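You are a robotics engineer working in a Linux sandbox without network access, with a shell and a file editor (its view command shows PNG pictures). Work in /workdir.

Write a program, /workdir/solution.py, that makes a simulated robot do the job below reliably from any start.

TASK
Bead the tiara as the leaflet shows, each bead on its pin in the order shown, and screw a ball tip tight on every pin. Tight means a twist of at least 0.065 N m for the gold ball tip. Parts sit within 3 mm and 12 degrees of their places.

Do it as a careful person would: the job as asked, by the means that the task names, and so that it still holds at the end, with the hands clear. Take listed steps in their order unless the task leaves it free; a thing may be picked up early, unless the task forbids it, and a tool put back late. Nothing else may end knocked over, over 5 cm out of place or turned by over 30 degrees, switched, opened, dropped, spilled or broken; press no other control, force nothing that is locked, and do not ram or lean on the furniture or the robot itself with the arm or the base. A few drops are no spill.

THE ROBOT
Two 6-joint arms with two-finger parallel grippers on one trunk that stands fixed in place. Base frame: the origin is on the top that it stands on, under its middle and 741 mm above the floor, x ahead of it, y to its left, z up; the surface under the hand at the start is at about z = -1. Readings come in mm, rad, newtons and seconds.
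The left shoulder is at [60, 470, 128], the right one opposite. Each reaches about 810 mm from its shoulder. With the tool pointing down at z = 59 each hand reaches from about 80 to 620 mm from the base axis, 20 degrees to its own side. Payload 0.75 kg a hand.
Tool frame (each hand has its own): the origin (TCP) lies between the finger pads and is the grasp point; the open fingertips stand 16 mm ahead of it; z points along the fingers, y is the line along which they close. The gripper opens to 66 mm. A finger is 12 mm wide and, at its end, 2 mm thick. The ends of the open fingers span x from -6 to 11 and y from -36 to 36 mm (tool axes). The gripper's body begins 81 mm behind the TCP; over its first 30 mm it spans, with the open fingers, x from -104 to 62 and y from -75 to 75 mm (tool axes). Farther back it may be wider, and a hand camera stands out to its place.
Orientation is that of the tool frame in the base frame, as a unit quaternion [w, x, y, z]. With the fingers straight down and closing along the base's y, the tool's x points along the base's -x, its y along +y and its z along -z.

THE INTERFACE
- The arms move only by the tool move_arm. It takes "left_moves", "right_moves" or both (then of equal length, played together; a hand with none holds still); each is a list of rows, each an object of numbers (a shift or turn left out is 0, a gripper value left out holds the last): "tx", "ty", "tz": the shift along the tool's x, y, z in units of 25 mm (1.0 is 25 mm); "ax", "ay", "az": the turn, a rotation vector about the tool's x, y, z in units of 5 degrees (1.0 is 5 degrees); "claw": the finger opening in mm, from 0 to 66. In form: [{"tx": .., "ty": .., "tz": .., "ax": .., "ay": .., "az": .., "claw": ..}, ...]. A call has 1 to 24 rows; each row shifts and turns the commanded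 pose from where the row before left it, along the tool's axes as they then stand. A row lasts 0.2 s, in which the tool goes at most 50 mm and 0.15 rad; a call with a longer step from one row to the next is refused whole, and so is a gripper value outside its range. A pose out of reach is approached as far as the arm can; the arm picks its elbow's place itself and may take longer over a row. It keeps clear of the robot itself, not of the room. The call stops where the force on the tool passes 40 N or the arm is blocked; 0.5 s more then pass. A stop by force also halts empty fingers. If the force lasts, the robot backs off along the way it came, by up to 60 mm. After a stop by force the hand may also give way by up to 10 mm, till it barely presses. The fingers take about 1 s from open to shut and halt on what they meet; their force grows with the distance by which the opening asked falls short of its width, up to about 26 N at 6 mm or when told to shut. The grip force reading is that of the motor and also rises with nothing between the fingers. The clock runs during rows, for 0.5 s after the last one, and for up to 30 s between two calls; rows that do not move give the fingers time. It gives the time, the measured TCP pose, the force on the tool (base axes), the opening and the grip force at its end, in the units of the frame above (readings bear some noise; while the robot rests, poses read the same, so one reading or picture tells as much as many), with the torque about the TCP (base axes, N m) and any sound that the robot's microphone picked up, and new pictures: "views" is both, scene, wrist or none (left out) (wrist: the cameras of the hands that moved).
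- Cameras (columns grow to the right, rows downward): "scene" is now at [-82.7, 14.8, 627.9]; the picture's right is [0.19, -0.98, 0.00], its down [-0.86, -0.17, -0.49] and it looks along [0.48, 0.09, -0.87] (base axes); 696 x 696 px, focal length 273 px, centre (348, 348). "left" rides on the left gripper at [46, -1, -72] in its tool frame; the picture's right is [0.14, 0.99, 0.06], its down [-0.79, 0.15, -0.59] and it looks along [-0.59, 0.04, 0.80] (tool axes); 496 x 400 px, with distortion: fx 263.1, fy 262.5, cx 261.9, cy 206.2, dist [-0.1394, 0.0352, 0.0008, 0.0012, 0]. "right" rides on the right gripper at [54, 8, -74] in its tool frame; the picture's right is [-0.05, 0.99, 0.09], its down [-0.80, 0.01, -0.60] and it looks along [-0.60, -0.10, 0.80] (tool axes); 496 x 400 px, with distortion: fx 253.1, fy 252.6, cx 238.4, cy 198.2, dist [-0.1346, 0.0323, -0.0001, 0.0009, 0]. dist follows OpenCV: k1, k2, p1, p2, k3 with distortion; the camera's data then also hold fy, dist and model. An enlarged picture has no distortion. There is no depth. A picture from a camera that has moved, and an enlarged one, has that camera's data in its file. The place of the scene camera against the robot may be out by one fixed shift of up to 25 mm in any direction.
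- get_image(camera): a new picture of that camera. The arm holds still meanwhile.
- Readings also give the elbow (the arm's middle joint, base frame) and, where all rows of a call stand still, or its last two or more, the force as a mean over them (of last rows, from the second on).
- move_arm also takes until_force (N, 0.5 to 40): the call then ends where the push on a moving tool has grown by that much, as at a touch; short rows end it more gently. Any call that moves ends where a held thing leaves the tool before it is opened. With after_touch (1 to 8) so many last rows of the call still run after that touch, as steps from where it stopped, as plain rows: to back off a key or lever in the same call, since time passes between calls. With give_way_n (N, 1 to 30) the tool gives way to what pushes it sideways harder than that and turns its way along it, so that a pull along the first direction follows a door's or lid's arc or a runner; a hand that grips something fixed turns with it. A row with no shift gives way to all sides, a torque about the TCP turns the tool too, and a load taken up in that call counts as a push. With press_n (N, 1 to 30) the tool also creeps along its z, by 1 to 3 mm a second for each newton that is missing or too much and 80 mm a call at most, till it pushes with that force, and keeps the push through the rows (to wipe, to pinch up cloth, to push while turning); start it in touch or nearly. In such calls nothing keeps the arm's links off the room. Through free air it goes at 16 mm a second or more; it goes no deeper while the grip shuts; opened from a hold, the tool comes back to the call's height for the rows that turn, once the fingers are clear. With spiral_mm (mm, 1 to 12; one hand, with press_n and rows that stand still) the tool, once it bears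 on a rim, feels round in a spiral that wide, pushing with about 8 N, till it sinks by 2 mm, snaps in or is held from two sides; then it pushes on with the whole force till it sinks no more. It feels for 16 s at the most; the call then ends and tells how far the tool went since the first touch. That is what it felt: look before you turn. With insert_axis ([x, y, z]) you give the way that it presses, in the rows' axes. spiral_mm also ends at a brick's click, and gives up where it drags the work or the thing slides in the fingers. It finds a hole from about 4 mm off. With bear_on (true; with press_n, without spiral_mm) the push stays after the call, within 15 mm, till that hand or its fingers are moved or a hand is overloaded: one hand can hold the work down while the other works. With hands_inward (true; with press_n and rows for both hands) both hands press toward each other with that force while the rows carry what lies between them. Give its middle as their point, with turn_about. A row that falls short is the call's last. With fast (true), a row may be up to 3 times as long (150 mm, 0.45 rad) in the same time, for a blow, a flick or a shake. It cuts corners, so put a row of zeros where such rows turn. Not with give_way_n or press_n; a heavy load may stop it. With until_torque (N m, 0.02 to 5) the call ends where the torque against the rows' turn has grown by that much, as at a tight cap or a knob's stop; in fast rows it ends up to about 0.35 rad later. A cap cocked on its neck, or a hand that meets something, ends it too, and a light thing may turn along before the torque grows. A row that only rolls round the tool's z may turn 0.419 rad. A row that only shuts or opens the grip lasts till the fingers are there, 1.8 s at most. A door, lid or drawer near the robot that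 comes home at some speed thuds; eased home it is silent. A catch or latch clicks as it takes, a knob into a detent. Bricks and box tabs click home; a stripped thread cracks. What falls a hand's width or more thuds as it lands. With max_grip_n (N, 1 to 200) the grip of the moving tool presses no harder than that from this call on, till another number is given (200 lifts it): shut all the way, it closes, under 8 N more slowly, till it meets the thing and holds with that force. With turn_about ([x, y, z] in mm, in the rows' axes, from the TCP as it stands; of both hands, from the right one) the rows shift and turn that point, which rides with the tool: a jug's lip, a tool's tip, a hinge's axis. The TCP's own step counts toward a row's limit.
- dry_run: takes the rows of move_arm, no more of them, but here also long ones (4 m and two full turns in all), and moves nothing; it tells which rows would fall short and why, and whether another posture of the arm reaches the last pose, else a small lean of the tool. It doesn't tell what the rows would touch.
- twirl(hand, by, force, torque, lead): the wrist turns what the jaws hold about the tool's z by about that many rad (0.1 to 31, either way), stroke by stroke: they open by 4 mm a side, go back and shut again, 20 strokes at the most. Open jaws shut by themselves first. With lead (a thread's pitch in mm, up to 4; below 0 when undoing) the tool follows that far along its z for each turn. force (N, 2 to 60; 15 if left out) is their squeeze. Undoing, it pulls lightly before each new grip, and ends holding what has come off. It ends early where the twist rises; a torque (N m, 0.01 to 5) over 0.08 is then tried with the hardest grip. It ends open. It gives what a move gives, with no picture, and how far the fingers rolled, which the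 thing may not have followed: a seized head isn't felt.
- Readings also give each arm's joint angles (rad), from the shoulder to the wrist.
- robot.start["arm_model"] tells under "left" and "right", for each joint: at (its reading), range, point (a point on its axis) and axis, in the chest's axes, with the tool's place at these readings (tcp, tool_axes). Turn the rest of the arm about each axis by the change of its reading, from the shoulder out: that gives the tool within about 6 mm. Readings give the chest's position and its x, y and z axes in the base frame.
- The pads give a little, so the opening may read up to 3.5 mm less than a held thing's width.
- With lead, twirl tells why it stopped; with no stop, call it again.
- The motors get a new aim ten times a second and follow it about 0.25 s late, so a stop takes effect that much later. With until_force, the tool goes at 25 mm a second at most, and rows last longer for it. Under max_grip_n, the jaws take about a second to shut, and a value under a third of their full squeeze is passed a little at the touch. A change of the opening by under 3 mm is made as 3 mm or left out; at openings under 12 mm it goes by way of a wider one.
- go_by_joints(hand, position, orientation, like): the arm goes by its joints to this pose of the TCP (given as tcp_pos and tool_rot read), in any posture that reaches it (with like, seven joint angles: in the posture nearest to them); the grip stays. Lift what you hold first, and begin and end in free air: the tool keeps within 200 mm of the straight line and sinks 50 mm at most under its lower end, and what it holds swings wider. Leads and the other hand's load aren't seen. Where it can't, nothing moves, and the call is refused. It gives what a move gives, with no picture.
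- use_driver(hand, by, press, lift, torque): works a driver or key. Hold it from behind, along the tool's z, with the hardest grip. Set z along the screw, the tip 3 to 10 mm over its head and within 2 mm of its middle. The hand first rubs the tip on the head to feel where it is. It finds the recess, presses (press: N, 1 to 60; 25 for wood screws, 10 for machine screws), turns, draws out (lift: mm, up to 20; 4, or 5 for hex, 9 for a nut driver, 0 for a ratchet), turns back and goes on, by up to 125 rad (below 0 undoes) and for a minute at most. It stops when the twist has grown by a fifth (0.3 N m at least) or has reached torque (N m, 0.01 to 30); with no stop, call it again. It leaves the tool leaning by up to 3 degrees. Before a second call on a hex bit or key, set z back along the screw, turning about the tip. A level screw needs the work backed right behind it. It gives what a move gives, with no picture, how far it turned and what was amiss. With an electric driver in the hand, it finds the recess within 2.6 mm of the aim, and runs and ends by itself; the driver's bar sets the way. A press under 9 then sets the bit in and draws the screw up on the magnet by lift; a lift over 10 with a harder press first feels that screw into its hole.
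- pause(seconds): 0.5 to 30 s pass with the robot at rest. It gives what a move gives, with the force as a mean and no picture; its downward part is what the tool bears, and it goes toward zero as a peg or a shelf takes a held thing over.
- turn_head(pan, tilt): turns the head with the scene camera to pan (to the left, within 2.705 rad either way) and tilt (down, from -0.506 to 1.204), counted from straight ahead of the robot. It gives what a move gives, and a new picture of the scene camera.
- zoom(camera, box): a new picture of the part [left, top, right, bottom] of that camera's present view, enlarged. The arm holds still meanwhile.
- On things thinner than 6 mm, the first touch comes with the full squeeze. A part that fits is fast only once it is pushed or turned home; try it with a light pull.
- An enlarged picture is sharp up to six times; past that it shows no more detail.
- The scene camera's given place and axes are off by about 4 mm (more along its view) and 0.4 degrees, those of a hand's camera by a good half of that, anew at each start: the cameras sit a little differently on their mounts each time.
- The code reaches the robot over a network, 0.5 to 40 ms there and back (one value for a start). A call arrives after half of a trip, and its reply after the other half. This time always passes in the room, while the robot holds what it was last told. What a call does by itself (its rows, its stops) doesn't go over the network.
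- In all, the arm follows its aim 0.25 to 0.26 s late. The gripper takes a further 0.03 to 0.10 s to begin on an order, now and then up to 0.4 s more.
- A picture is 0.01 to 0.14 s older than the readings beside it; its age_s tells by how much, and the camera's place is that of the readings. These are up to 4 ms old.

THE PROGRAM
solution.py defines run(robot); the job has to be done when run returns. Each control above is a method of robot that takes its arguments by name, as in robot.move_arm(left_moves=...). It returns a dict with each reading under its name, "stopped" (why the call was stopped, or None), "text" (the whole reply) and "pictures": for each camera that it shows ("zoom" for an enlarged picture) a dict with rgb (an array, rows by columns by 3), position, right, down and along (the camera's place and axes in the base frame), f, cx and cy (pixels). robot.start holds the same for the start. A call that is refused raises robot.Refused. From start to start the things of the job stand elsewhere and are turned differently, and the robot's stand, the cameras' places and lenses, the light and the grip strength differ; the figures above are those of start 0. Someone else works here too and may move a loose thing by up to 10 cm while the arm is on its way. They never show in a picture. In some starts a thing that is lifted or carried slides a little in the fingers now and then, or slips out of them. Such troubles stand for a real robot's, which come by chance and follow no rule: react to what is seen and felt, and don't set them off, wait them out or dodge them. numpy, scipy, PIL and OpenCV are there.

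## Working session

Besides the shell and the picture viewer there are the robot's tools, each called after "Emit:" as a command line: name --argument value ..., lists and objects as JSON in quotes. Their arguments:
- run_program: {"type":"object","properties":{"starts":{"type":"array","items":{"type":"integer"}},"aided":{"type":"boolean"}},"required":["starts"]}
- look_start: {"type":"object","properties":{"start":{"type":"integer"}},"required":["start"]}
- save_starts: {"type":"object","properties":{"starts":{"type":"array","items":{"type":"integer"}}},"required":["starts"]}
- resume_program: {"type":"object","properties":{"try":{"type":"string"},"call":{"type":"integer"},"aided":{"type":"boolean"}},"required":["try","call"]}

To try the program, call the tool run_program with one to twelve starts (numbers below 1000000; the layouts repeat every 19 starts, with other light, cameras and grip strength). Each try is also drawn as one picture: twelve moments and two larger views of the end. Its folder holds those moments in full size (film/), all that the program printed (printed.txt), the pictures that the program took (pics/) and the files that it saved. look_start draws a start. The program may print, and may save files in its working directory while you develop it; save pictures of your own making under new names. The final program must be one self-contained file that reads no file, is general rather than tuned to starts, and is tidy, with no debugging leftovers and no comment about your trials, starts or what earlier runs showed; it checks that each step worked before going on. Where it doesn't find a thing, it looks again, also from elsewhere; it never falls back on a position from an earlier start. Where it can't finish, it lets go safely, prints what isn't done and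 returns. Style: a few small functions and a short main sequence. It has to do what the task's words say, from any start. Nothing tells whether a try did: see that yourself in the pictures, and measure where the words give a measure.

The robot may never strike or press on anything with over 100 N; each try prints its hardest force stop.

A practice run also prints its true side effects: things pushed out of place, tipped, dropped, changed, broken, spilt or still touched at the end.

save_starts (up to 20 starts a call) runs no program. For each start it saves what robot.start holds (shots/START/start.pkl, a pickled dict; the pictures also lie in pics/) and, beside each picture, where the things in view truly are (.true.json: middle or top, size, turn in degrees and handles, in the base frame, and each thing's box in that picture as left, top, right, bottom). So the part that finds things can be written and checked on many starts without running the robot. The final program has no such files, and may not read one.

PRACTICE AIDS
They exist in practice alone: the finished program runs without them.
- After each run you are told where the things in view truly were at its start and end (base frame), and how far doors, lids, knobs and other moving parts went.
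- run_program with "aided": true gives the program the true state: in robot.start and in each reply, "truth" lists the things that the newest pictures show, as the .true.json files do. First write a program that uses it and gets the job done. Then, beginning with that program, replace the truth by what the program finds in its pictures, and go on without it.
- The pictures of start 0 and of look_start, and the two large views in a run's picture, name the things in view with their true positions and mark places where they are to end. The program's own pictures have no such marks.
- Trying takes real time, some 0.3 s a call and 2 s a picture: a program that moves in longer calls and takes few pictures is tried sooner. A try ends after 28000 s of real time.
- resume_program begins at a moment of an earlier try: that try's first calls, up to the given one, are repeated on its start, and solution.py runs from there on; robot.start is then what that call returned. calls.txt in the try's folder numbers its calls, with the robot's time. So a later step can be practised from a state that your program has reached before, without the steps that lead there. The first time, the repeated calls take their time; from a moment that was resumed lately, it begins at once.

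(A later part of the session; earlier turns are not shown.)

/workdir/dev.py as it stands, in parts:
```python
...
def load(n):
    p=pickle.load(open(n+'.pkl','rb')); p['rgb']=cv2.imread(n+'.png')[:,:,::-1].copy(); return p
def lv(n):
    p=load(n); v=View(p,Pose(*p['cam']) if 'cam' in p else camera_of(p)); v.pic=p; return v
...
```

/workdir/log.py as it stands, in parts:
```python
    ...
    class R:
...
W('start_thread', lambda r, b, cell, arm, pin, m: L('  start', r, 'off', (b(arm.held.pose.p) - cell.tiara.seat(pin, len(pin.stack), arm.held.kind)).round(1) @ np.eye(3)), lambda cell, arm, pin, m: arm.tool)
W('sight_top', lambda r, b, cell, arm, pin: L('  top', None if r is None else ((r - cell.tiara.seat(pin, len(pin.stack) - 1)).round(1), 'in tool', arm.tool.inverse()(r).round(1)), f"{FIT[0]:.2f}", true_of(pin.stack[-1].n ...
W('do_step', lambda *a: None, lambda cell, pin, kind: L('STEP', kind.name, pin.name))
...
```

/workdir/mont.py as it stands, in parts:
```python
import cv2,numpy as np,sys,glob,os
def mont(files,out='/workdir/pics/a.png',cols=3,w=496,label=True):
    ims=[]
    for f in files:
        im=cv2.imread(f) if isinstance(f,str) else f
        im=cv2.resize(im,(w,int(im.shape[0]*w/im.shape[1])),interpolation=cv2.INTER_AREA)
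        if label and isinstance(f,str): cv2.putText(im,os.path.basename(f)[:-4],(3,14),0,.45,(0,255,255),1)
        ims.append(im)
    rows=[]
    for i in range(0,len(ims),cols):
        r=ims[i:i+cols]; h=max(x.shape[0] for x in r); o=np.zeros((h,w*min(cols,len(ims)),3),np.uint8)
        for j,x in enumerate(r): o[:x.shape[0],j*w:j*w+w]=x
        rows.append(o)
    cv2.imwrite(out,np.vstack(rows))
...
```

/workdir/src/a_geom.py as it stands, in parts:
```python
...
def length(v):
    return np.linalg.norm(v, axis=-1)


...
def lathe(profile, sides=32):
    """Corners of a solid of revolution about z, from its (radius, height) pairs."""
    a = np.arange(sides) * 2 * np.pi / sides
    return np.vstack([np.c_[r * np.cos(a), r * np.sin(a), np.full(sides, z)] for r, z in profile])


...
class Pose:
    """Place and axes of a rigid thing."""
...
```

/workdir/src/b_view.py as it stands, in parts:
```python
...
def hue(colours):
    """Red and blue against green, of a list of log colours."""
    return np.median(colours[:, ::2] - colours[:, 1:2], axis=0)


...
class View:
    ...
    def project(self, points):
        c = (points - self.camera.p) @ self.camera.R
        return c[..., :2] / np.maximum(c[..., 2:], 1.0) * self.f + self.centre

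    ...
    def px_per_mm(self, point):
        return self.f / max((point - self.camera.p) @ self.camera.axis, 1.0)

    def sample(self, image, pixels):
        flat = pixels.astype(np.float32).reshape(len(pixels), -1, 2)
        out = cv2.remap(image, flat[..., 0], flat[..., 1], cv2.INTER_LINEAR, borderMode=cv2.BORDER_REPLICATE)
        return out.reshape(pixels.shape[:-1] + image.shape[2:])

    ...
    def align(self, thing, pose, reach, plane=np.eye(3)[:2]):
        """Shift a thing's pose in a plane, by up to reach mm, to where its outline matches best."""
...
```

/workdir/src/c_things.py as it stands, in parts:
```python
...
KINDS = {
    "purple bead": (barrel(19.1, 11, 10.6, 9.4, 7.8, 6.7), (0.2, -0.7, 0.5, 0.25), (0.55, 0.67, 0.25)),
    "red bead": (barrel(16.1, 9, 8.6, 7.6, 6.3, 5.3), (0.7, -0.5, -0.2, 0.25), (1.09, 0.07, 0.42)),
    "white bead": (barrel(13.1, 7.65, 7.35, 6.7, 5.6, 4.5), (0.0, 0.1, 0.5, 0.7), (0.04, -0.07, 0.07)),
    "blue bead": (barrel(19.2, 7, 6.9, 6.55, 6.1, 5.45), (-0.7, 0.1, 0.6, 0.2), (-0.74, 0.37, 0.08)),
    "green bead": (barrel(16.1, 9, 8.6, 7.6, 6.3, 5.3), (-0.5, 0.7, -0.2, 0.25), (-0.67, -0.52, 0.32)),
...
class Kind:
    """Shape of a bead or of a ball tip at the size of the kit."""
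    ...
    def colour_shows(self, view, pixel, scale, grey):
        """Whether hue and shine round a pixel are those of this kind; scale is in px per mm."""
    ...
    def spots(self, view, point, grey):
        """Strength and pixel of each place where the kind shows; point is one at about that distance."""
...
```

View /workdir/runs/023_start2/film.png

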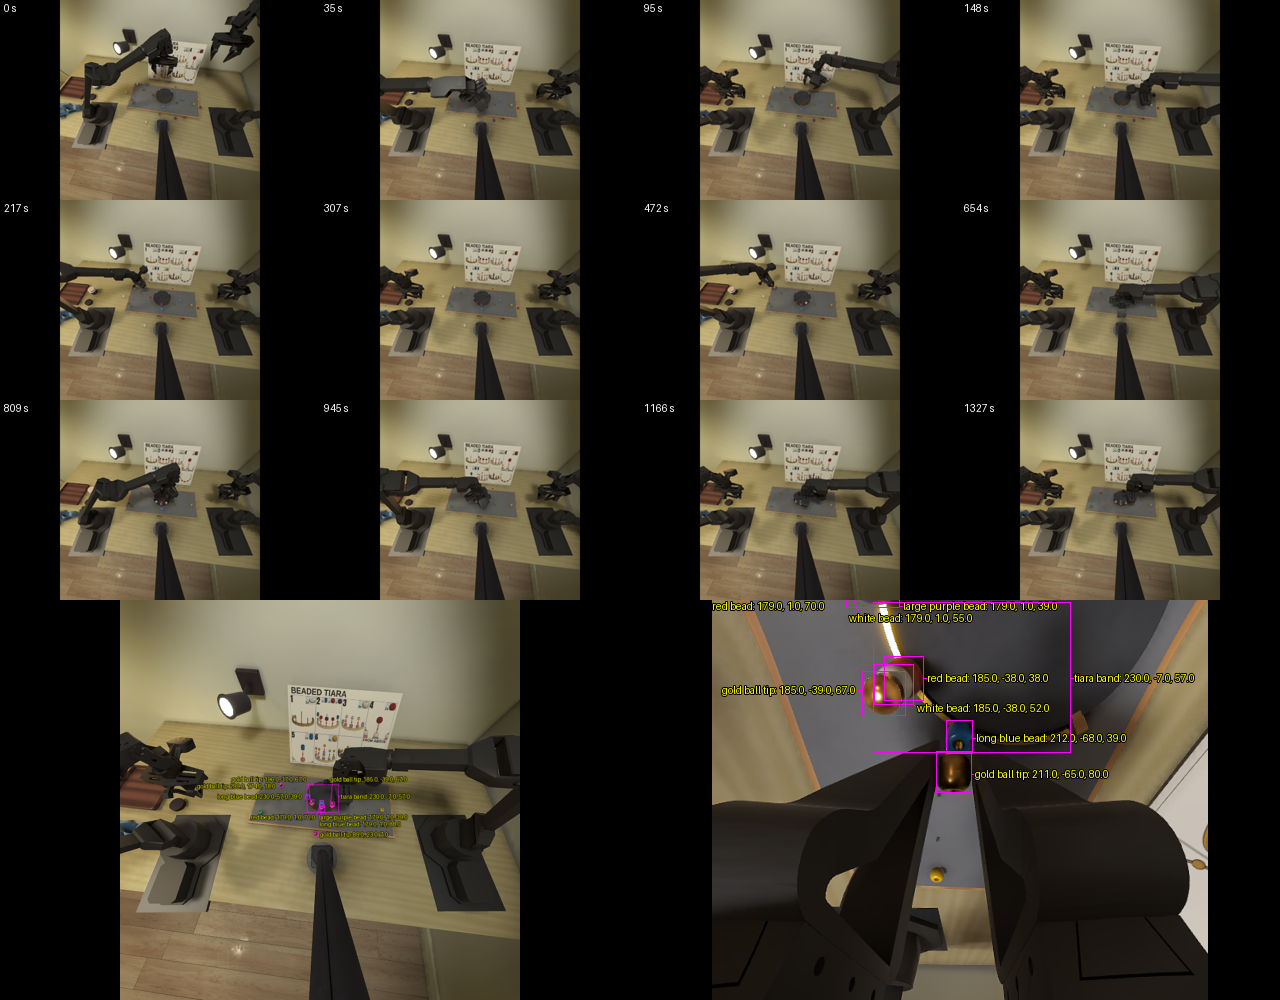

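```bash
cd /workdir && cut -c1-200 runs/023_start2/printed.txt | sed -n 211,330p
```

```text
[559 v200 1013s]   stroke 74/75 False drift [-1.5  0.2 -0.1] w 12.7 F [-0.4, -0.1, -1.1] T 0.05
[562 v201 1017s]   top (array([-0. ,  0.4, -0. ]), 'in tool', array([ 0.8, -0.7,  7.8])) 0.66 true[ 2.7 -2.6 -1. ] tilt 0 yaw -168.0
[564 v201 1031s]   stroke 74/75 False drift [-1.2 -0.  -0.3] w 13.0 F [0.0, -3.5, 0.2] T 0.03
[567 v202 1036s]   top (array([ 0. ,  0.1, -0. ]), 'in tool', array([ 0.4, -0. ,  7.7])) 0.68 true[ 2.8 -3.  -1. ] tilt 0 yaw 118.0
[569 v202 1049s]   stroke 74/75 False drift [-0.2 -0.   0. ] w 12.7 F [0.7, -2.5, 0.0] T -0.01
[572 v203 1053s]   top (array([ 0.1,  0.1, -0. ]), 'in tool', array([ 0.7, -0.3,  8.6])) 0.65 true[ 2.7 -3.1 -1. ] tilt 0 yaw 44.0
[574 v203 1065s]   stroke 75/75 False drift [-0.5 -0.  -0.1] w 12.8 F [-0.2, 0.0, 0.4] T 0.02
[577 v204 1069s]   top (array([-0.1, -0. , -0. ]), 'in tool', array([ 0.5, -1.7,  8.5])) 0.62 true[ 2.6 -3.1 -1. ] tilt 0 yaw -31.0
[581 v204 1082s]   stroke 74/75 False drift [-0.  -0.2  1.5] w 13.1 F [1.3, -2.0, 0.6] T 0.04
[584 v205 1086s]   top (array([ 0.4,  0.5, -0. ]), 'in tool', array([ 0.6,  0.4, 10.1])) 0.63 true[ 2.8 -3.1 -1. ] tilt 0 yaw -105.0
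[587 v205 1100s]   stroke 74/75 False drift [ 0.3  0.1 -0.2] w 12.7 F [-0.2, -0.1, -0.1] T -0.01
[590 v206 1104s]   top (array([-0.7,  0.4, -0. ]), 'in tool', array([ 0.3, -0.7,  6.5])) 0.54 true[ 1.4 -2.6 -1. ] tilt 0 yaw -178.0
[592 v206 1114s]    reply: left joints allow a turn about the tool's z of: [2.618, -3.316] | stopped in row 3 (left hand): the torque grew by the amount asked; the commanded pose is now the measured o
[592 v206 1114s]   stroke 23/75 True drift [-0.8  0.  -0.1] w 12.7 F [-1.0, -0.8, -0.4] T -0.09
[595 v207 1118s]   top (array([-0.2,  0. , -0. ]), 'in tool', array([ 0.5, -0.2,  6.4])) 0.51 true[ 2.2 -3.  -1. ] tilt 0 yaw 156.0
[597 v207 1128s]    reply: left joints allow a turn about the tool's z of: [2.618, -3.316] | stopped in row 3 (left hand): the torque grew by the amount asked; the commanded pose is now the measured o
[597 v207 1128s]   stroke 21/75 True drift [-0.5 -0.4  0. ] w 12.7 F [0.6, -0.9, -0.6] T -0.14
[599 v207 1131s] STEP ball tip right inner
[602 v208 1137s]   learn ball tip 0.81 [ 185.9 -107.1   15.6] lean 0 az 0 votes 0.86 0.66 up 0.86 true[-0.9 -4.9  2.4] tilt 0 yaw 32.0
[604 v209 1141s]   learn ball tip 0.77 [ 184.9 -108.6   17.9] lean 0 az 0 votes 1.66 1.14 up 1.66 true[ 0.1 -3.4  0.1] tilt 0 yaw 32.0
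[604 v209 1142s]  plan right tilt 0 phi 0 open 23 direct 
[606 v210 1147s]   learn ball tip 0.81 [ 185.  -108.6   18. ] lean 0 az 0 votes 2.51 1.85 up 2.51 true[-0.  -3.4 -0. ] tilt 0 yaw 32.0
[610 v210 1156s]  take True (array([-0. , -0. ,  9.2]), 12.7, 32.6)
[612 v211 1159s]   held 0.77 [-0.1 -0.1  9.1] moved [-0.1 -0.1 -0.1] lean 0 az 161 true[ 0.7 -2.3  0.2] tilt 0 yaw 33.0
[612 v211 1159s]   tiara 0.62 moved [-0.3 -1.1  0. ] -0.3 true[ 0.5 -2.6  0.5] tilt 0 yaw -99.0
[617 v211 1171s]   enter 0 misses [-0.6  0.9 -0.5] [ 0.4  0.2 -0.9] [-0.1  0.7  3.1] F [0.8, -2.4, 10.1]
[618 v212 1172s]   held 0.79 [-0.3 -0.1  9.2] moved [-0.2  0.   0.1] lean 0 az 147 true[ 1.1 -2.6  0.7] tilt 0 yaw 33.0
[619 v212 1181s]   stroke -74/75 False drift [ 0.1  0.2 -0.4] w 12.7 F [0.2, -2.5, 11.9] T 0.07
[621 v212 1185s]   start True off [0.  1.  0.3]
[623 v213 1186s]   top (array([0. , 1.4, 0. ]), 'in tool', array([-2.7, -1.2,  3.4])) 0.86 true[ 1.  -1.6 -0.1] tilt 0 yaw -41.0
[627 v213 1199s]   stroke -74/75 False drift [ 0.4 -0.9 -0.3] w 12.9 F [-3.0, -9.1, 0.2] T 0.01
[629 v213 1203s]   stroke -74/74 False drift [0.6 2.  0. ] w 22.9 F [-0.8, 0.2, 0.2] T 0.01
[630 v214 1203s]   top (array([-0.1, -0.9, -0. ]), 'in tool', array([-4. , -2.7,  9. ])) 0.64 true[ 1.  -3.  -0.1] tilt 0 yaw -116.0
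[631 v214 1204s]    reply: right hand out of reach, approached as far as the arm can: row 3 (row 3: joint 6 at its end (1 is at the shoulder); short by 1.0 mm and 0.07 rad) | right joints allow a turn
[632 v214 1205s]    reply: right hand out of reach, approached as far as the arm can: row 1 (row 1: joint 6 at its end (1 is at the shoulder); short by 1.0 mm and 0.14 rad) | right joints allow a turn
[637 v214 1228s]   stroke -74/75 False drift [-0.2 -1.4 -0.1] w 12.8 F [-0.9, -6.3, 6.3] T 0.07
[639 v214 1231s]    reply: right hand out of reach, approached as far as the arm can: row 6 (row 6: joint 6 at its end (1 is at the shoulder); short by 1.0 mm and 0.087 rad) | right joints allow a tur
[639 v214 1231s]   stroke -63/74 False drift [-0.4  1.2 -0.1] w 22.8 F [0.8, 1.1, 1.9] T 0.23
[640 v215 1232s]   top (array([ 0.2,  0.2, -0. ]), 'in tool', array([-2.7,  0.1,  8.9])) 0.60 true[ 1.1 -2.1 -0.1] tilt 0 yaw 173.0
[641 v215 1233s]    reply: right hand out of reach, approached as far as the arm can: row 1 (row 1: joint 6 at its end (1 is at the shoulder); short by 0.0 mm and 0.14 rad) | right joints allow a turn
[642 v215 1233s]    reply: right hand out of reach, approached as far as the arm can: row 1 (row 1: joint 6 at its end (1 is at the shoulder); short by 1.0 mm and 0.14 rad) | right joints allow a turn
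[647 v215 1250s]   stroke -74/75 False drift [-0.1  0.2 -0.2] w 12.9 F [0.5, 0.0, 0.2] T 0.04
[649 v215 1253s]   stroke -67/74 False drift [-0.6  0.5 -0.1] w 22.9 F [0.5, -0.4, 0.0] T 0.18
[650 v216 1254s]   top (array([-0. ,  0.3, -0. ]), 'in tool', array([-0.7,  0.7,  6.3])) 0.59 true[ 0.8 -2.3 -0.1] tilt 0 yaw 100.0
[651 v216 1255s]    reply: right hand out of reach, approached as far as the arm can: row 1 (row 1: joint 6 at its end (1 is at the shoulder); short by 1.0 mm and 0.14 rad) | right joints allow a turn
[652 v216 1255s]    reply: right hand out of reach, approached as far as the arm can: row 1 (row 1: joint 6 at its end (1 is at the shoulder); short by 1.0 mm and 0.14 rad) | right joints allow a turn
[657 v216 1273s]   stroke -75/75 False drift [-0.3 -2.1 -0.4] w 12.7 F [-3.0, -7.8, 2.9] T 0.08
[659 v216 1277s]   stroke -68/75 False drift [-0.1 -0.2 -0.1] w 22.7 F [-0.8, -2.4, -0.7] T 0.2
[660 v217 1277s]   top (array([-0.2,  0.2, -0. ]), 'in tool', array([-1.3, -1.4,  8.4])) 0.56 true[ 0.9 -2.7 -0.1] tilt 0 yaw 26.0
[661 v217 1278s]    reply: right hand out of reach, approached as far as the arm can: row 1 (row 1: joint 6 at its end (1 is at the shoulder); short by 2.0 mm and 0.14 rad) | right joints allow a turn
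[662 v217 1279s]    reply: right hand out of reach, approached as far as the arm can: row 1 (row 1: joint 6 at its end (1 is at the shoulder); short by 1.0 mm and 0.14 rad) | right joints allow a turn
[667 v217 1305s]   stroke -74/75 False drift [ 0.  -3.8 -0.1] w 12.9 F [-2.1, -7.8, 4.1] T 0.06
[669 v217 1309s]   stroke -68/74 False drift [-0.8 -0.   0.1] w 22.9 F [-0.6, -1.5, 0.0] T 0.19
[670 v218 1310s]   top (array([ 0.1,  0.9, -0. ]), 'in tool', array([-1.7, -0.4,  8.5])) 0.55 true[ 2.1 -1.8 -0.1] tilt 0 yaw -47.0
[671 v218 1311s]    reply: right hand out of reach, approached as far as the arm can: row 1 (row 1: joint 6 at its end (1 is at the shoulder); short by 1.0 mm and 0.14 rad) | right joints allow a turn
[672 v218 1311s]    reply: right hand out of reach, approached as far as the arm can: row 1 (row 1: joint 6 at its end (1 is at the shoulder); short by 1.0 mm and 0.14 rad) | right joints allow a turn
[677 v218 1335s]   stroke -74/75 False drift [-0.2 -4.2 -0.2] w 12.9 F [-1.1, -6.8, 7.7] T 0.06
[679 v218 1338s]   stroke -67/74 False drift [-0.3  0.  -0.1] w 22.9 F [1.4, 2.0, 0.1] T 0.24
[680 v219 1339s]   top (array([ 0.6, -0. , -0. ]), 'in tool', array([-2.7, -0.5,  8.9])) 0.52 true[ 1.9 -2.8 -1.1] tilt 0 yaw -115.0
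[681 v219 1340s]    reply: right hand out of reach, approached as far as the arm can: row 1 (row 1: joint 6 at its end (1 is at the shoulder); short by 1.0 mm and 0.14 rad) | right joints allow a turn
[682 v219 1340s]    reply: right hand out of reach, approached as far as the arm can: row 1 (row 1: joint 6 at its end (1 is at the shoulder); short by 1.0 mm and 0.14 rad) | right joints allow a turn
[687 v219 1365s]   stroke -74/75 False drift [-0.6 -0.7 -0. ] w 12.1 F [-0.3, -3.0, 1.5] T 0.02
[689 v219 1369s]   stroke -67/74 False drift [-1.3  0.2 -0. ] w 23.1 F [0.4, -1.0, 0.8] T 0.21
[690 v220 1369s]   top (array([-0.5,  0.3, -0. ]), 'in tool', array([-0.9,  0.6,  4.6])) 0.47 true[ 0.4 -2.8 -1.1] tilt 0 yaw 167.0
[691 v220 1370s]    reply: right hand out of reach, approached as far as the arm can: row 1 (row 1: joint 6 at its end (1 is at the shoulder); short by 1.0 mm and 0.14 rad) | right joints allow a turn
[692 v220 1371s]    reply: right hand out of reach, approached as far as the arm can: row 1 (row 1: joint 6 at its end (1 is at the shoulder); short by 1.0 mm and 0.14 rad) | right joints allow a turn
[697 v220 1392s]   stroke -74/75 False drift [ 0.2 -3.7 -0.2] w 13.0 F [-2.1, -8.7, 3.1] T 0.07
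[699 v220 1396s]   stroke -67/74 False drift [-1.  -0.2 -0. ] w 23.0 F [-0.7, -0.1, -0.7] T 0.22
[700 v221 1396s]   top (array([ 0.1,  1.4, -0. ]), 'in tool', array([-2.2,  0.2,  7.3])) 0.45 true[ 0.9 -1.  -1.1] tilt 0 yaw 93.0
[701 v221 1397s]    reply: right hand out of reach, approached as far as the arm can: row 1 (row 1: joint 6 at its end (1 is at the shoulder); short by 1.0 mm and 0.14 rad) | right joints allow a turn
[702 v221 1397s]    reply: right hand out of reach, approached as far as the arm can: row 1 (row 1: joint 6 at its end (1 is at the shoulder); short by 1.0 mm and 0.14 rad) | right joints allow a turn
[707 v221 1416s]   stroke -74/75 False drift [-0.5 -1.1  0.1] w 12.9 F [-0.9, -1.9, 1.5] T 0.04
[709 v221 1420s]   stroke -67/74 False drift [-0.7  1.1  0.1] w 22.9 F [1.0, 2.0, -0.2] T 0.19
[710 v222 1420s]   top (array([-0.4, -0.1, -0. ]), 'in tool', array([-1.3, -0.3,  6.7])) 0.45 true[ 0.8 -2.4 -1.1] tilt 0 yaw 19.0
[711 v222 1421s]    reply: right hand out of reach, approached as far as the arm can: row 1 (row 1: joint 6 at its end (1 is at the shoulder); short by 1.0 mm and 0.14 rad) | right joints allow a turn
[712 v222 1422s]    reply: right hand out of reach, approached as far as the arm can: row 1 (row 1: joint 6 at its end (1 is at the shoulder); short by 1.0 mm and 0.14 rad) | right joints allow a turn
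[717 v222 1439s]   stroke -75/75 False drift [ 0.1 -2.1 -0.1] w 12.7 F [-1.3, -4.7, 0.8] T -0.02
[719 v222 1442s]   stroke -67/75 False drift [-0.8  1.2 -0.2] w 22.6 F [0.6, 1.0, 0.1] T 0.21
[720 v223 1443s]   top (array([-0. ,  0.2, -0. ]), 'in tool', array([-2.1, -0.3,  7.3])) 0.43 true[ 1.2 -2.3 -1.1] tilt 0 yaw -54.0
[721 v223 1444s]    reply: right hand out of reach, approached as far as the arm can: row 1 (row 1: joint 6 at its end (1 is at the shoulder); short by 1.0 mm and 0.14 rad) | right joints allow a turn
[722 v223 1444s]    reply: right hand out of reach, approached as far as the arm can: row 1 (row 1: joint 6 at its end (1 is at the shoulder); short by 1.0 mm and 0.14 rad) | right joints allow a turn
[727 v223 1464s]   stroke -74/75 False drift [ 0.2 -3.7  0. ] w 13.0 F [-1.7, -5.5, 3.8] T 0.0
[729 v223 1467s]   stroke -67/74 False drift [-0.4  0.  -0. ] w 23.0 F [0.5, 1.8, -0.3] T 0.21
[730 v224 1468s]   top (array([-0. ,  0.8, -0. ]), 'in tool', array([-2.5, -0.6,  9.4])) 0.43 true[ 1.2 -1.5 -1.1] tilt 0 yaw -128.0
[731 v224 1469s]    reply: right hand out of reach, approached as far as the arm can: row 1 (row 1: joint 6 at its end (1 is at the shoulder); short by 1.0 mm and 0.14 rad) | right joints allow a turn
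[732 v224 1470s]    reply: right hand out of reach, approached as far as the arm can: row 1 (row 1: joint 6 at its end (1 is at the shoulder); short by 1.0 mm and 0.14 rad) | right joints allow a turn
[737 v224 1490s]    reply: right joints allow a turn about the tool's z of: [1.92, -4.014] | stopped in row 4 (right hand): the torque grew by the amount asked; the commanded pose is now the measured 
[737 v224 1490s]   stroke -37/75 True drift [ 1.1 -2.2 -0.2] w 12.7 F [-0.2, -1.9, 0.5] T -0.08
[739 v224 1493s]   stroke -36/37 False drift [-0.2  0.1  0.1] w 22.6 F [0.2, -1.2, 0.0] T -0.03
[740 v225 1494s]   top (array([ 0.4, -0.4, -0. ]), 'in tool', array([ 3.4, -2.2, 10.1])) 0.62 true[ 2.2 -3.4 -1.1] tilt 0 yaw -156.0
[745 v225 1522s]    reply: right joints allow a turn about the tool's z of: [2.443, -3.491] | stopped in row 2 (right hand): the torque grew by the amount asked; the commanded pose is now the measured
[745 v225 1522s]   stroke -4/75 True drift [ 0.  -0.6 -0.3] w 12.7 F [-1.2, -2.3, 0.6] T -0.14
[747 v225 1525s] STEP ball tip right outer
[749 v226 1528s]   learn ball tip 0.27 [ 333.3 -106.7   20.4] lean 0 az 0 votes 0.32 0.31 up 0.32 true[  7.7  -0.3 -14.4] tilt 83 yaw 97.0
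[749 v226 1528s]   NOT SEEN ball tip [ 333.32 -106.69   20.43] true[  7.7  -0.3 -14.4] tilt 83 yaw 97.0
[751 v227 1532s]   learn ball tip 0.27 [333.5 -95.7  22.3] lean 0 az 0 votes 0.63 0.56 up 0.63 true[  7.5 -11.3 -16.3] tilt 83 yaw 97.0
[751 v227 1532s]   NOT SEEN ball tip [333.55 -95.74  22.29] true[  7.5 -11.3 -16.3] tilt 83 yaw 97.0
[754 v228 1537s]   learn ball tip 0.41 [ 340.5 -102.4    8.4] lean 0 az 0 votes 1.08 0.98 up 1.08 true[ 0.5 -4.6 -2.4] tilt 83 yaw 97.0
[754 v228 1538s]  plan right tilt 0 phi 0 open 23 direct 
[756 v229 1541s]   learn ball tip 0.57 [ 340.8 -102.5    8.2] lean 0 az 0 votes 1.67 1.35 up 1.67 true[ 0.2 -4.5 -2.2] tilt 83 yaw 97.0
[760 v229 1546s]  take True (array([ 1. , -0. ,  7.3]), 12.7, 33.3)
[763 v230 1558s]   held 0.72 [ 1.5 -0.   8.1] moved [ 0.5 -0.   0.8] lean 0 az 89 true[ 0.9 -3.4 -2.9] tilt 85 yaw -176.0
[763 v230 1558s]   tiara 0.84 moved [ 0.6 -1.4 -0. ] -0.0 true[ 0.7 -1.6  0.5] tilt 0 yaw -99.0
[768 v230 1569s]   enter 0 misses [ 1.1 -0.  -0.5] [ 0.4 -0.8  0.9] [0.2 0.5 7.1] F [-0.8, -1.2, 13.5]
[769 v231 1570s]   held 0.72 [1.5 0.  6.3] moved [ 0.   0.1 -1.8] lean 1 az -110 true[ 0.4 -3.9 -3.9] tilt 88 yaw -179.0
[769 v231 1570s]   start False off [0.3 0.6 6.3]
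[771 v232 1574s]   held 0.71 [ 1.5 -0.   6.4] moved [-0.1 -0.   0.1] lean 0 az -61 true[ 0.3 -3.9 -2.9] tilt 89 yaw 180.0
[771 v232 1574s]   tiara 0.77 moved [ 0.1 -0.5 -0. ] 0.1 true[ 0.6 -2.1  0.5] tilt 0 yaw -99.0
[776 v232 1589s]   enter 0 misses [-0.5  1.2  0.5] [-0.   1.2  1.2] [-0.2  2.2  7.4] F [-1.6, -0.6, 16.7]
[777 v233 1589s]   held 0.73 [1.5 0.1 4.7] moved [-0.   0.1 -1.7] lean 1 az -106 true[ 0.7 -4.  -3. ] tilt 95 yaw 167.0
[777 v233 1589s]   start False off [-0.1  2.3  6.5]
[779 v234 1594s]   held 0.72 [1.4 0.  4.9] moved [-0.1 -0.   0.2] lean 0 az 56 true[ 0.4 -4.4 -3.5] tilt 96 yaw 163.0
[779 v234 1594s]   tiara 0.78 moved [ 0.5 -0.4  0. ] -0.0 true[ 0.  -1.7  0.5] tilt 0 yaw -99.0
[784 v234 1611s]   enter 1.2 misses [-1.  -0.3  0.2] [-0.9 -0.1  1.7] [-0.7  0.8  8.1] F [-1.6, -4.5, 16.9]
[785 v235 1612s]   held 0.63 [0.8 0.1 4. ] moved [-0.6  0.  -0.9] lean 1 az -101 true[ 0.7 -4.4 -2.9] tilt 95 yaw 167.0
[785 v235 1612s]   start False off [-0.6 -0.9  6.3]
[787 v236 1616s]   held 0.67 [0.7 0.1 4. ] moved [-0.1 -0.   0. ] lean 0 az 24 true[ 0.5 -4.2 -3. ] tilt 96 yaw 165.0
[787 v236 1617s]   tiara 0.84 moved [0.1 1.1 0. ] 0.0 true[-0.1 -1.8  0.5] tilt 0 yaw -99.0
[792 v236 1630s]   enter -1.2 misses [0.2 0.4 0.4] [-0.1  0.9  0.9] [0.1 3.6 6.6] F [-0.6, 0.2, 11.7]
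[793 v237 1631s]   held 0.87 [0.7 0.1 2.8] moved [ 0.   0.  -1.2] lean 1 az -104 true[ 0.7 -4.3 -2.7] tilt 111 yaw 139.0
```

```bash
cd /workdir && cat mont.py && ls runs/023_start2 | head -8 && cat > pv.py <<'EOF'
import sys,glob,cv2,numpy as np
from mont import mont
run=glob.glob(f'/workdir/runs/{int(sys.argv[1]):03d}_*')[0]
ims=[]
for n in sys.argv[2:]:
    f=glob.glob(f'{run}/v{int(n):03d}_*.png')[0]; im=cv2.imread(f)
    im=(255*(im/255.)**0.7).astype(np.uint8); im=cv2.resize(im,(372,300)) if im.shape[0]!=im.shape[1] else cv2.resize(im,(300,300))
    im=cv2.copyMakeBorder(im,0,0,0,372-im.shape[1],cv2.BORDER_CONSTANT)
    cv2.putText(im,f.split('/')[-1][:-4],(3,14),0,0.5,(0,255,255),1); ims.append(im)
while len(ims)%4: ims.append(ims[0]*0)
cv2.imwrite('/workdir/pics/a.png',np.vstack([np.hstack(ims[i:i+4]) for i in range(0,len(ims),4)]))
EOF
python3 pv.py 23 31 64 77 89 107 181 96 114 188 27 54 73
```

```text
import cv2,numpy as np,sys,glob,os
def mont(files,out='/workdir/pics/a.png',cols=3,w=496,label=True):
    ims=[]
    for f in files:
        im=cv2.imread(f) if isinstance(f,str) else f
        im=cv2.resize(im,(w,int(im.shape[0]*w/im.shape[1])),interpolation=cv2.INTER_AREA)
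        if label and isinstance(f,str): cv2.putText(im,os.path.basename(f)[:-4],(3,14),0,.45,(0,255,255),1)
        ims.append(im)
    rows=[]
    for i in range(0,len(ims),cols):
        r=ims[i:i+cols]; h=max(x.shape[0] for x in r); o=np.zeros((h,w*min(cols,len(ims)),3),np.uint8)
        for j,x in enumerate(r): o[:x.shape[0],j*w:j*w+w]=x
        rows.append(o)
    cv2.imwrite(out,np.vstack(rows))
if __name__=='__main__':
    mont(sys.argv[3:],cols=int(sys.argv[1]),w=int(sys.argv[2]))
calls.txt
film
film.png
pics
printed.txt
solution.py
start.pkl
state.pkl
```

View /workdir/pics/a.png

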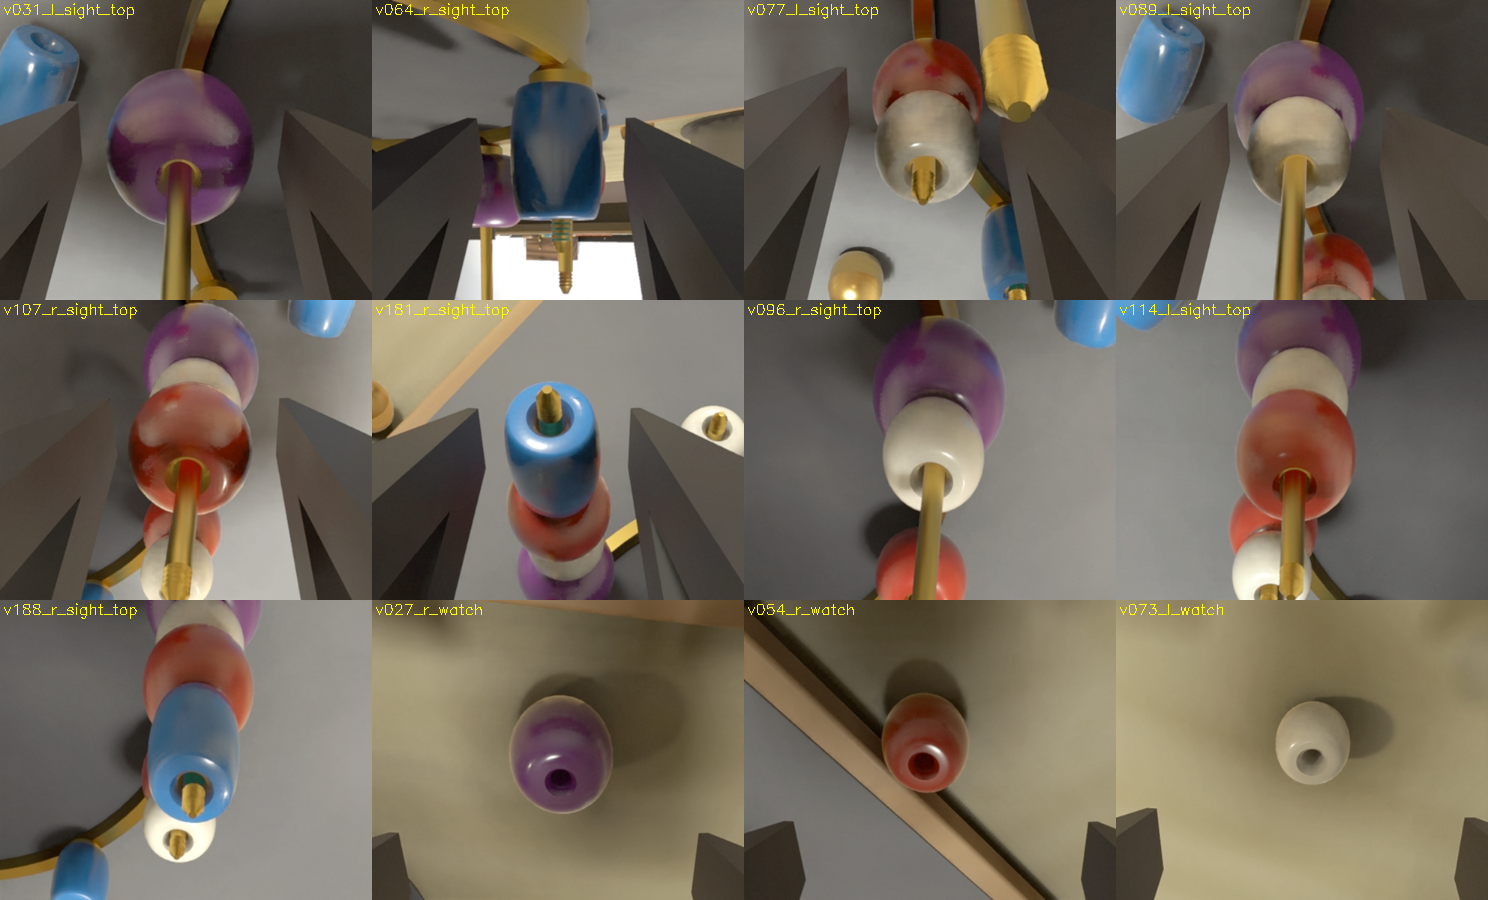

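```bash
cd /workdir && cat > col.py <<'EOF'
from dev import *
def views(run,pat='[lr]_*'):
    d=glob.glob(f'/workdir/runs/{run:03d}_*')[0]
    for f in sorted(glob.glob(f'{d}/v???_{pat}.pkl')):
        v=lv(f[:-4]); v.name=f.split('/')[-1][:-4]; v.hidden=np.unpackbits(v.pic['hidden'])[:v.hidden.size].reshape(v.hidden.shape)*255; yield v
def kname(n): return next((k for k in KINDS if n.endswith(k)),None)
def truth_at(v,point,r=14):
    ts=[t for t in v.pic['truth'] or [] if kname(t['name']) and length(np.subtract(t['centre'],point))<r]
    return min(ts,key=lambda t:length(np.subtract(t['centre'],point)),default=None)
if __name__=='__main__':
  for v in views(int(sys.argv[1])):
    p=v.pic
    if p['caller'] not in('watch','sight_top'): continue
    t=truth_at(v,p['point'],20)
    if not t: continue
    k=Kind(kname(t['name']),p['tiara'][2]); b=t['box'] if 'box' in t else None
    pose=v.align(k,Pose(p['point']),8,v.camera.R.T[:2]); pixel=v.project(pose.p); scale=v.px_per_mm(pose.p)
    rings = np.multiply.outer([0, 0.15, 0.3, 0.45, 0.6, 0.7], lathe([(1, 0)], 16)[:, :2])
    colours = v.sample(v.log, pixel + rings * k.radius * scale); body=colours[3:].reshape(-1,3)
    looks = np.r_[hue(body) - p['grey'], 0.4 * (colours[:5, :, 2].max() - np.median(body[:, 2]))]
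    print(v.name,k.name,looks,'d',round(length(looks-k.looks),2),'lim',round(.15+.35*length(k.looks),2),k.colour_shows(v,pixel,scale,p['grey']),'grey',p['grey'],'n',len(list(k.spots(v,p['point'],p['grey']))))
EOF
python3 col.py 23 | sort -k2,2 -s | awk 'NR%1==0' | grep -v "ball tip" | cut -c1-130; python3 col.py 23 | grep "ball tip" | awk 'NR%4==0'| cut -c1-130
```

```text
v039_l_watch blue bead [-0.48  0.31  0.04] d 0.27 lim 0.44 True grey [ 0.01 -0.05] n 1
v040_l_watch blue bead [-0.49  0.32  0.07] d 0.26 lim 0.44 True grey [ 0.01 -0.05] n 1
v041_l_watch blue bead [-0.46  0.3   0.15] d 0.3 lim 0.44 True grey [ 0.01 -0.05] n 1
v043_l_watch blue bead [-0.79  0.33  0.14] d 0.09 lim 0.44 True grey [ 0.01 -0.05] n 1
v044_l_watch blue bead [-0.67  0.34  0.15] d 0.1 lim 0.44 True grey [ 0.01 -0.05] n 1
v045_r_watch blue bead [-0.78  0.44  0.22] d 0.16 lim 0.44 True grey [ 0.02 -0.06] n 1
v047_r_sight_top blue bead [-0.59  0.39  0.17] d 0.18 lim 0.44 True grey [ 0.02 -0.06] n 1
v059_r_watch blue bead [-0.39  0.32  0.09] d 0.36 lim 0.44 True grey [ 0.02 -0.06] n 1
v060_r_watch blue bead [-0.42  0.29  0.03] d 0.33 lim 0.44 True grey [ 0.02 -0.06] n 1
v061_r_watch blue bead [-0.53  0.39  0.09] d 0.21 lim 0.44 True grey [ 0.02 -0.06] n 1
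v064_r_sight_top blue bead [-0.16  0.2   0.06] d 0.61 lim 0.44 False grey [ 0.02 -0.06] n 0
v071_r_sight_top blue bead [-0.38  0.28  0.07] d 0.37 lim 0.44 True grey [ 0.02 -0.06] n 1
v116_l_watch blue bead [-0.34  0.25  0.23] d 0.44 lim 0.44 False grey [ 0.01 -0.05] n 0
v117_l_watch blue bead [-0.26  0.26  0.22] d 0.51 lim 0.44 False grey [ 0.01 -0.05] n 1
v118_l_watch blue bead [-0.22  0.2   0.06] d 0.55 lim 0.44 False grey [ 0.01 -0.05] n 0
v125_r_watch blue bead [-0.38  0.27  0.14] d 0.38 lim 0.44 True grey [ 0.02 -0.06] n 1
v126_r_watch blue bead [-0.34  0.27  0.07] d 0.42 lim 0.44 True grey [ 0.02 -0.06] n 0
v127_r_watch blue bead [-0.52  0.31  0.09] d 0.23 lim 0.44 True grey [ 0.02 -0.06] n 1
v128_r_watch blue bead [-0.27  0.21  0.08] d 0.49 lim 0.44 False grey [ 0.02 -0.06] n 0
v137_l_watch blue bead [-0.24  0.19  0.05] d 0.53 lim 0.44 False grey [ 0.01 -0.05] n 0
v138_l_watch blue bead [-0.25  0.26  0.12] d 0.51 lim 0.44 False grey [ 0.01 -0.05] n 0
v145_r_watch blue bead [-0.33  0.27  0.21] d 0.44 lim 0.44 True grey [ 0.02 -0.06] n 1
v146_r_watch blue bead [-0.33  0.28  0.15] d 0.43 lim 0.44 True grey [ 0.02 -0.06] n 1
v147_r_watch blue bead [-0.52  0.31  0.07] d 0.22 lim 0.44 True grey [ 0.02 -0.06] n 1
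v148_r_watch blue bead [-0.23  0.2   0.31] d 0.58 lim 0.44 False grey [ 0.02 -0.06] n 0
v157_l_watch blue bead [-0.35  0.25  0.36] d 0.49 lim 0.44 False grey [ 0.01 -0.05] n 1
v158_l_watch blue bead [-0.25  0.27  0.15] d 0.51 lim 0.44 False grey [ 0.01 -0.05] n 0
v165_r_watch blue bead [-0.33  0.27  0.17] d 0.43 lim 0.44 True grey [ 0.02 -0.06] n 1
v166_r_watch blue bead [-0.32  0.28  0.08] d 0.43 lim 0.44 True grey [ 0.02 -0.06] n 0
v167_r_watch blue bead [-0.51  0.31  0.07] d 0.24 lim 0.44 True grey [ 0.02 -0.06] n 1
v168_r_watch blue bead [-0.27  0.21  0.06] d 0.5 lim 0.44 False grey [ 0.02 -0.06] n 0
v177_l_watch blue bead [-0.35  0.25  0.34] d 0.49 lim 0.44 False grey [ 0.01 -0.05] n 1
v178_l_watch blue bead [-0.24  0.25  0.24] d 0.54 lim 0.44 False grey [ 0.01 -0.05] n 1
v179_r_watch blue bead [-0.39  0.34  0.25] d 0.39 lim 0.44 True grey [ 0.02 -0.06] n 1
v181_r_sight_top blue bead [-0.3   0.25  0.61] d 0.7 lim 0.44 False grey [ 0.02 -0.06] n 0
v188_r_sight_top blue bead [-0.31  0.26  0.18] d 0.46 lim 0.44 False grey [ 0.02 -0.06] n 0
v189_r_sight_top blue bead [-0.43  0.29  0.28] d 0.38 lim 0.44 True grey [ 0.02 -0.06] n 1
v026_r_watch purple bead [0.49 0.47 0.46] d 0.29 lim 0.47 True grey [ 0.02 -0.06] n 1
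v027_r_watch purple bead [0.44 0.33 0.44] d 0.4 lim 0.47 True grey [ 0.02 -0.06] n 0
v028_r_watch purple bead [0.47 0.42 0.41] d 0.31 lim 0.47 True grey [ 0.02 -0.06] n 1
v029_l_watch purple bead [0.41 0.27 0.06] d 0.46 lim 0.47 True grey [ 0.01 -0.05] n 1
v031_l_sight_top purple bead [0.4  0.21 0.12] d 0.5 lim 0.47 False grey [ 0.01 -0.05] n 1
v038_r_sight_top purple bead [0.43 0.31 0.21] d 0.38 lim 0.47 True grey [ 0.02 -0.06] n 1
v048_l_watch red bead [ 0.99 -0.28  0.41] d 0.37 lim 0.56 True grey [ 0.01 -0.05] n 1
v049_l_watch red bead [ 0.88 -0.21  0.74] d 0.48 lim 0.56 True grey [ 0.01 -0.05] n 1
v050_l_watch red bead [ 0.99 -0.29  0.49] d 0.38 lim 0.56 True grey [ 0.01 -0.05] n 1
v052_l_sight_top red bead [ 0.78 -0.23  0.64] d 0.48 lim 0.56 True grey [ 0.01 -0.05] n 1
v053_r_watch red bead [ 0.78 -0.31  0.19] d 0.54 lim 0.56 True grey [ 0.02 -0.06] n 1
v054_r_watch red bead [ 0.69 -0.23  0.86] d 0.66 lim 0.56 False grey [ 0.02 -0.06] n 0
v055_r_watch red bead [ 0.91 -0.29  0.66] d 0.46 lim 0.56 True grey [ 0.02 -0.06] n 1
v056_r_watch red bead [ 0.82 -0.27  0.27] d 0.45 lim 0.56 True grey [ 0.02 -0.06] n 1
v058_r_sight_top red bead [ 0.65 -0.22  0.44] d 0.53 lim 0.56 True grey [ 0.02 -0.06] n 1
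v103_r_watch red bead [ 0.96 -0.26  0.7 ] d 0.46 lim 0.56 True grey [ 0.02 -0.06] n 1
v104_r_watch red bead [ 0.8  -0.34  0.23] d 0.54 lim 0.56 True grey [ 0.02 -0.06] n 1
v105_r_watch red bead [ 0.84 -0.28  0.33] d 0.43 lim 0.56 True grey [ 0.02 -0.06] n 1
v107_r_sight_top red bead [ 0.62 -0.27  0.28] d 0.6 lim 0.56 False grey [ 0.02 -0.06] n 1
v114_l_sight_top red bead [ 0.66 -0.3   0.15] d 0.63 lim 0.56 False grey [ 0.01 -0.05] n 0
v115_l_sight_top red bead [ 0.89 -0.24  0.65] d 0.44 lim 0.56 True grey [ 0.01 -0.05] n 1
v135_l_sight_top red bead [ 0.76 -0.3   0.52] d 0.5 lim 0.56 True grey [ 0.01 -0.05] n 1
v136_l_sight_top red bead [ 0.9  -0.23  0.59] d 0.39 lim 0.56 True grey [ 0.01 -0.05] n 1
v155_l_sight_top red bead [ 0.68 -0.31  0.15] d 0.62 lim 0.56 False grey [ 0.01 -0.05] n 0
v156_l_sight_top red bead [ 0.9  -0.24  0.62] d 0.41 lim 0.56 True grey [ 0.01 -0.05] n 1
v175_l_sight_top red bead [ 0.77 -0.3   0.53] d 0.5 lim 0.56 True grey [ 0.01 -0.05] n 1
v176_l_sight_top red bead [ 0.92 -0.23  0.58] d 0.38 lim 0.56 True grey [ 0.01 -0.05] n 1
v072_l_watch white bead [ 0.08 -0.18  0.18] d 0.16 lim 0.19 True grey [ 0.01 -0.05] n 1
v073_l_watch white bead [ 0.1  -0.21  0.14] d 0.17 lim 0.19 False grey [ 0.01 -0.05] n 0
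v074_l_watch white bead [ 0.06 -0.16  0.11] d 0.1 lim 0.19 True grey [ 0.01 -0.05] n 1
v075_l_watch white bead [ 0.09 -0.22  0.11] d 0.16 lim 0.19 True grey [ 0.01 -0.05] n 1
v077_l_sight_top white bead [ 0.12 -0.2   0.2 ] d 0.2 lim 0.19 False grey [ 0.01 -0.05] n 2
v084_r_sight_top white bead [ 0.05 -0.13  0.22] d 0.16 lim 0.19 True grey [ 0.02 -0.06] n 1
v085_l_watch white bead [ 0.09 -0.21  0.17] d 0.18 lim 0.19 True grey [ 0.01 -0.05] n 1
v086_l_watch white bead [ 0.08 -0.18  0.18] d 0.17 lim 0.19 False grey [ 0.01 -0.05] n 1
v087_l_watch white bead [ 0.08 -0.21  0.08] d 0.15 lim 0.19 True grey [ 0.01 -0.05] n 1
v089_l_sight_top white bead [ 0.13 -0.24  0.1 ] d 0.2 lim 0.19 False grey [ 0.01 -0.05] n 1
v096_r_sight_top white bead [ 0.07 -0.15  0.29] d 0.24 lim 0.19 False grey [ 0.02 -0.06] n 1
v097_r_sight_top white bead [ 0.07 -0.18  0.18] d 0.16 lim 0.19 True grey [ 0.02 -0.06] n 1
v098_l_watch white bead [ 0.09 -0.22  0.19] d 0.2 lim 0.19 False grey [ 0.01 -0.05] n 1
v099_l_watch white bead [ 0.07 -0.18  0.22] d 0.19 lim 0.19 False grey [ 0.01 -0.05] n 1
v100_l_watch white bead [ 0.09 -0.21  0.07] d 0.15 lim 0.19 True grey [ 0.01 -0.05] n 1
v102_l_sight_top white bead [ 0.1  -0.19  0.15] d 0.16 lim 0.19 True grey [ 0.01 -0.05] n 2
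v195_l_sight_top ball tip [ 0.31 -0.66  0.19] d 0.44 lim 0.5 True grey [ 0.01 -0.05] n 1
v199_l_sight_top ball tip [ 0.31 -0.68  0.23] d 0.41 lim 0.5 True grey [ 0.01 -0.05] n 1
v203_l_sight_top ball tip [ 0.31 -0.67  0.24] d 0.39 lim 0.5 True grey [ 0.01 -0.05] n 1
v207_l_sight_top ball tip [ 0.31 -0.66  0.2 ] d 0.44 lim 0.5 True grey [ 0.01 -0.05] n 1
v213_r_sight_top ball tip [ 0.28 -0.64  0.18] d 0.46 lim 0.5 True grey [ 0.02 -0.06] n 1
v217_r_sight_top ball tip [ 0.3  -0.63  0.55] d 0.13 lim 0.5 True grey [ 0.02 -0.06] n 1
v221_r_sight_top ball tip [ 0.29 -0.63  0.57] d 0.11 lim 0.5 True grey [ 0.02 -0.06] n 1
v225_r_sight_top ball tip [ 0.27 -0.62  0.68] d 0.11 lim 0.5 True grey [ 0.02 -0.06] n 1
```

```bash
cd /workdir && python3 pv.py 23 116 117 118 125 128 137 177 178 226 227 228 229 && head -5 runs/023_start2/calls.txt | cut -c1-200 && sed -n 530,545p runs/023_start2/calls.txt | cut -c1-160; python3 -c "
import pickle;s=pickle.load(open('runs/023_start2/start.pkl','rb'));print(s['arm_model']['right']['range'],s['arm_model']['right']['axis'],s['arm_model']['left']['axis'])"
```

```text
1 3.4 s move_arm
2 5.7 s move_arm
3 6.7 s turn_head
4 6.8 s zoom
5 7.9 s zoom
530 914.9 s move_arm
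531 916.0 s move_arm
532 917.2 s move_arm
533 919.1 s move_arm
534 920.2 s move_arm
535 922.1 s move_arm
536 922.1 s zoom
537 923.3 s move_arm
538 924.4 s move_arm
539 926.4 s move_arm
540 927.5 s move_arm
541 929.4 s move_arm
542 929.4 s zoom
543 930.6 s move_arm
544 932.5 s move_arm
545 933.6 s move_arm
[[-3.05433, 3.05433], [-1.81514, 1.22173], [0.0, 0.0], [0.03491, 3.10669], [-3.05433, 3.05433], [-1.8326, 2.19911], [-3.05433, 3.05433]] [[0.0, 0.0, 1.0], [-0.6055, 0.7958, 0.0], [0.0, 0.0, 0.0], [-0.6055, 0.7958, 0.0], [0.7572, 0.5761, 0.3078], [-0.6056, 0.7958, 0.0002], [-0.0133, -0.0099, -0.9999]] [[0.0, 0.0, -1.0], [0.8939, 0.4482, 0.0], [0.0, 0.0, 0.0], [0.8939, 0.4482, 0.0], [-0.4278, 0.8533, -0.2981], [0.8941, 0.4478, -0.0013], [0.0093, -0.0156, 0.9998]]
```

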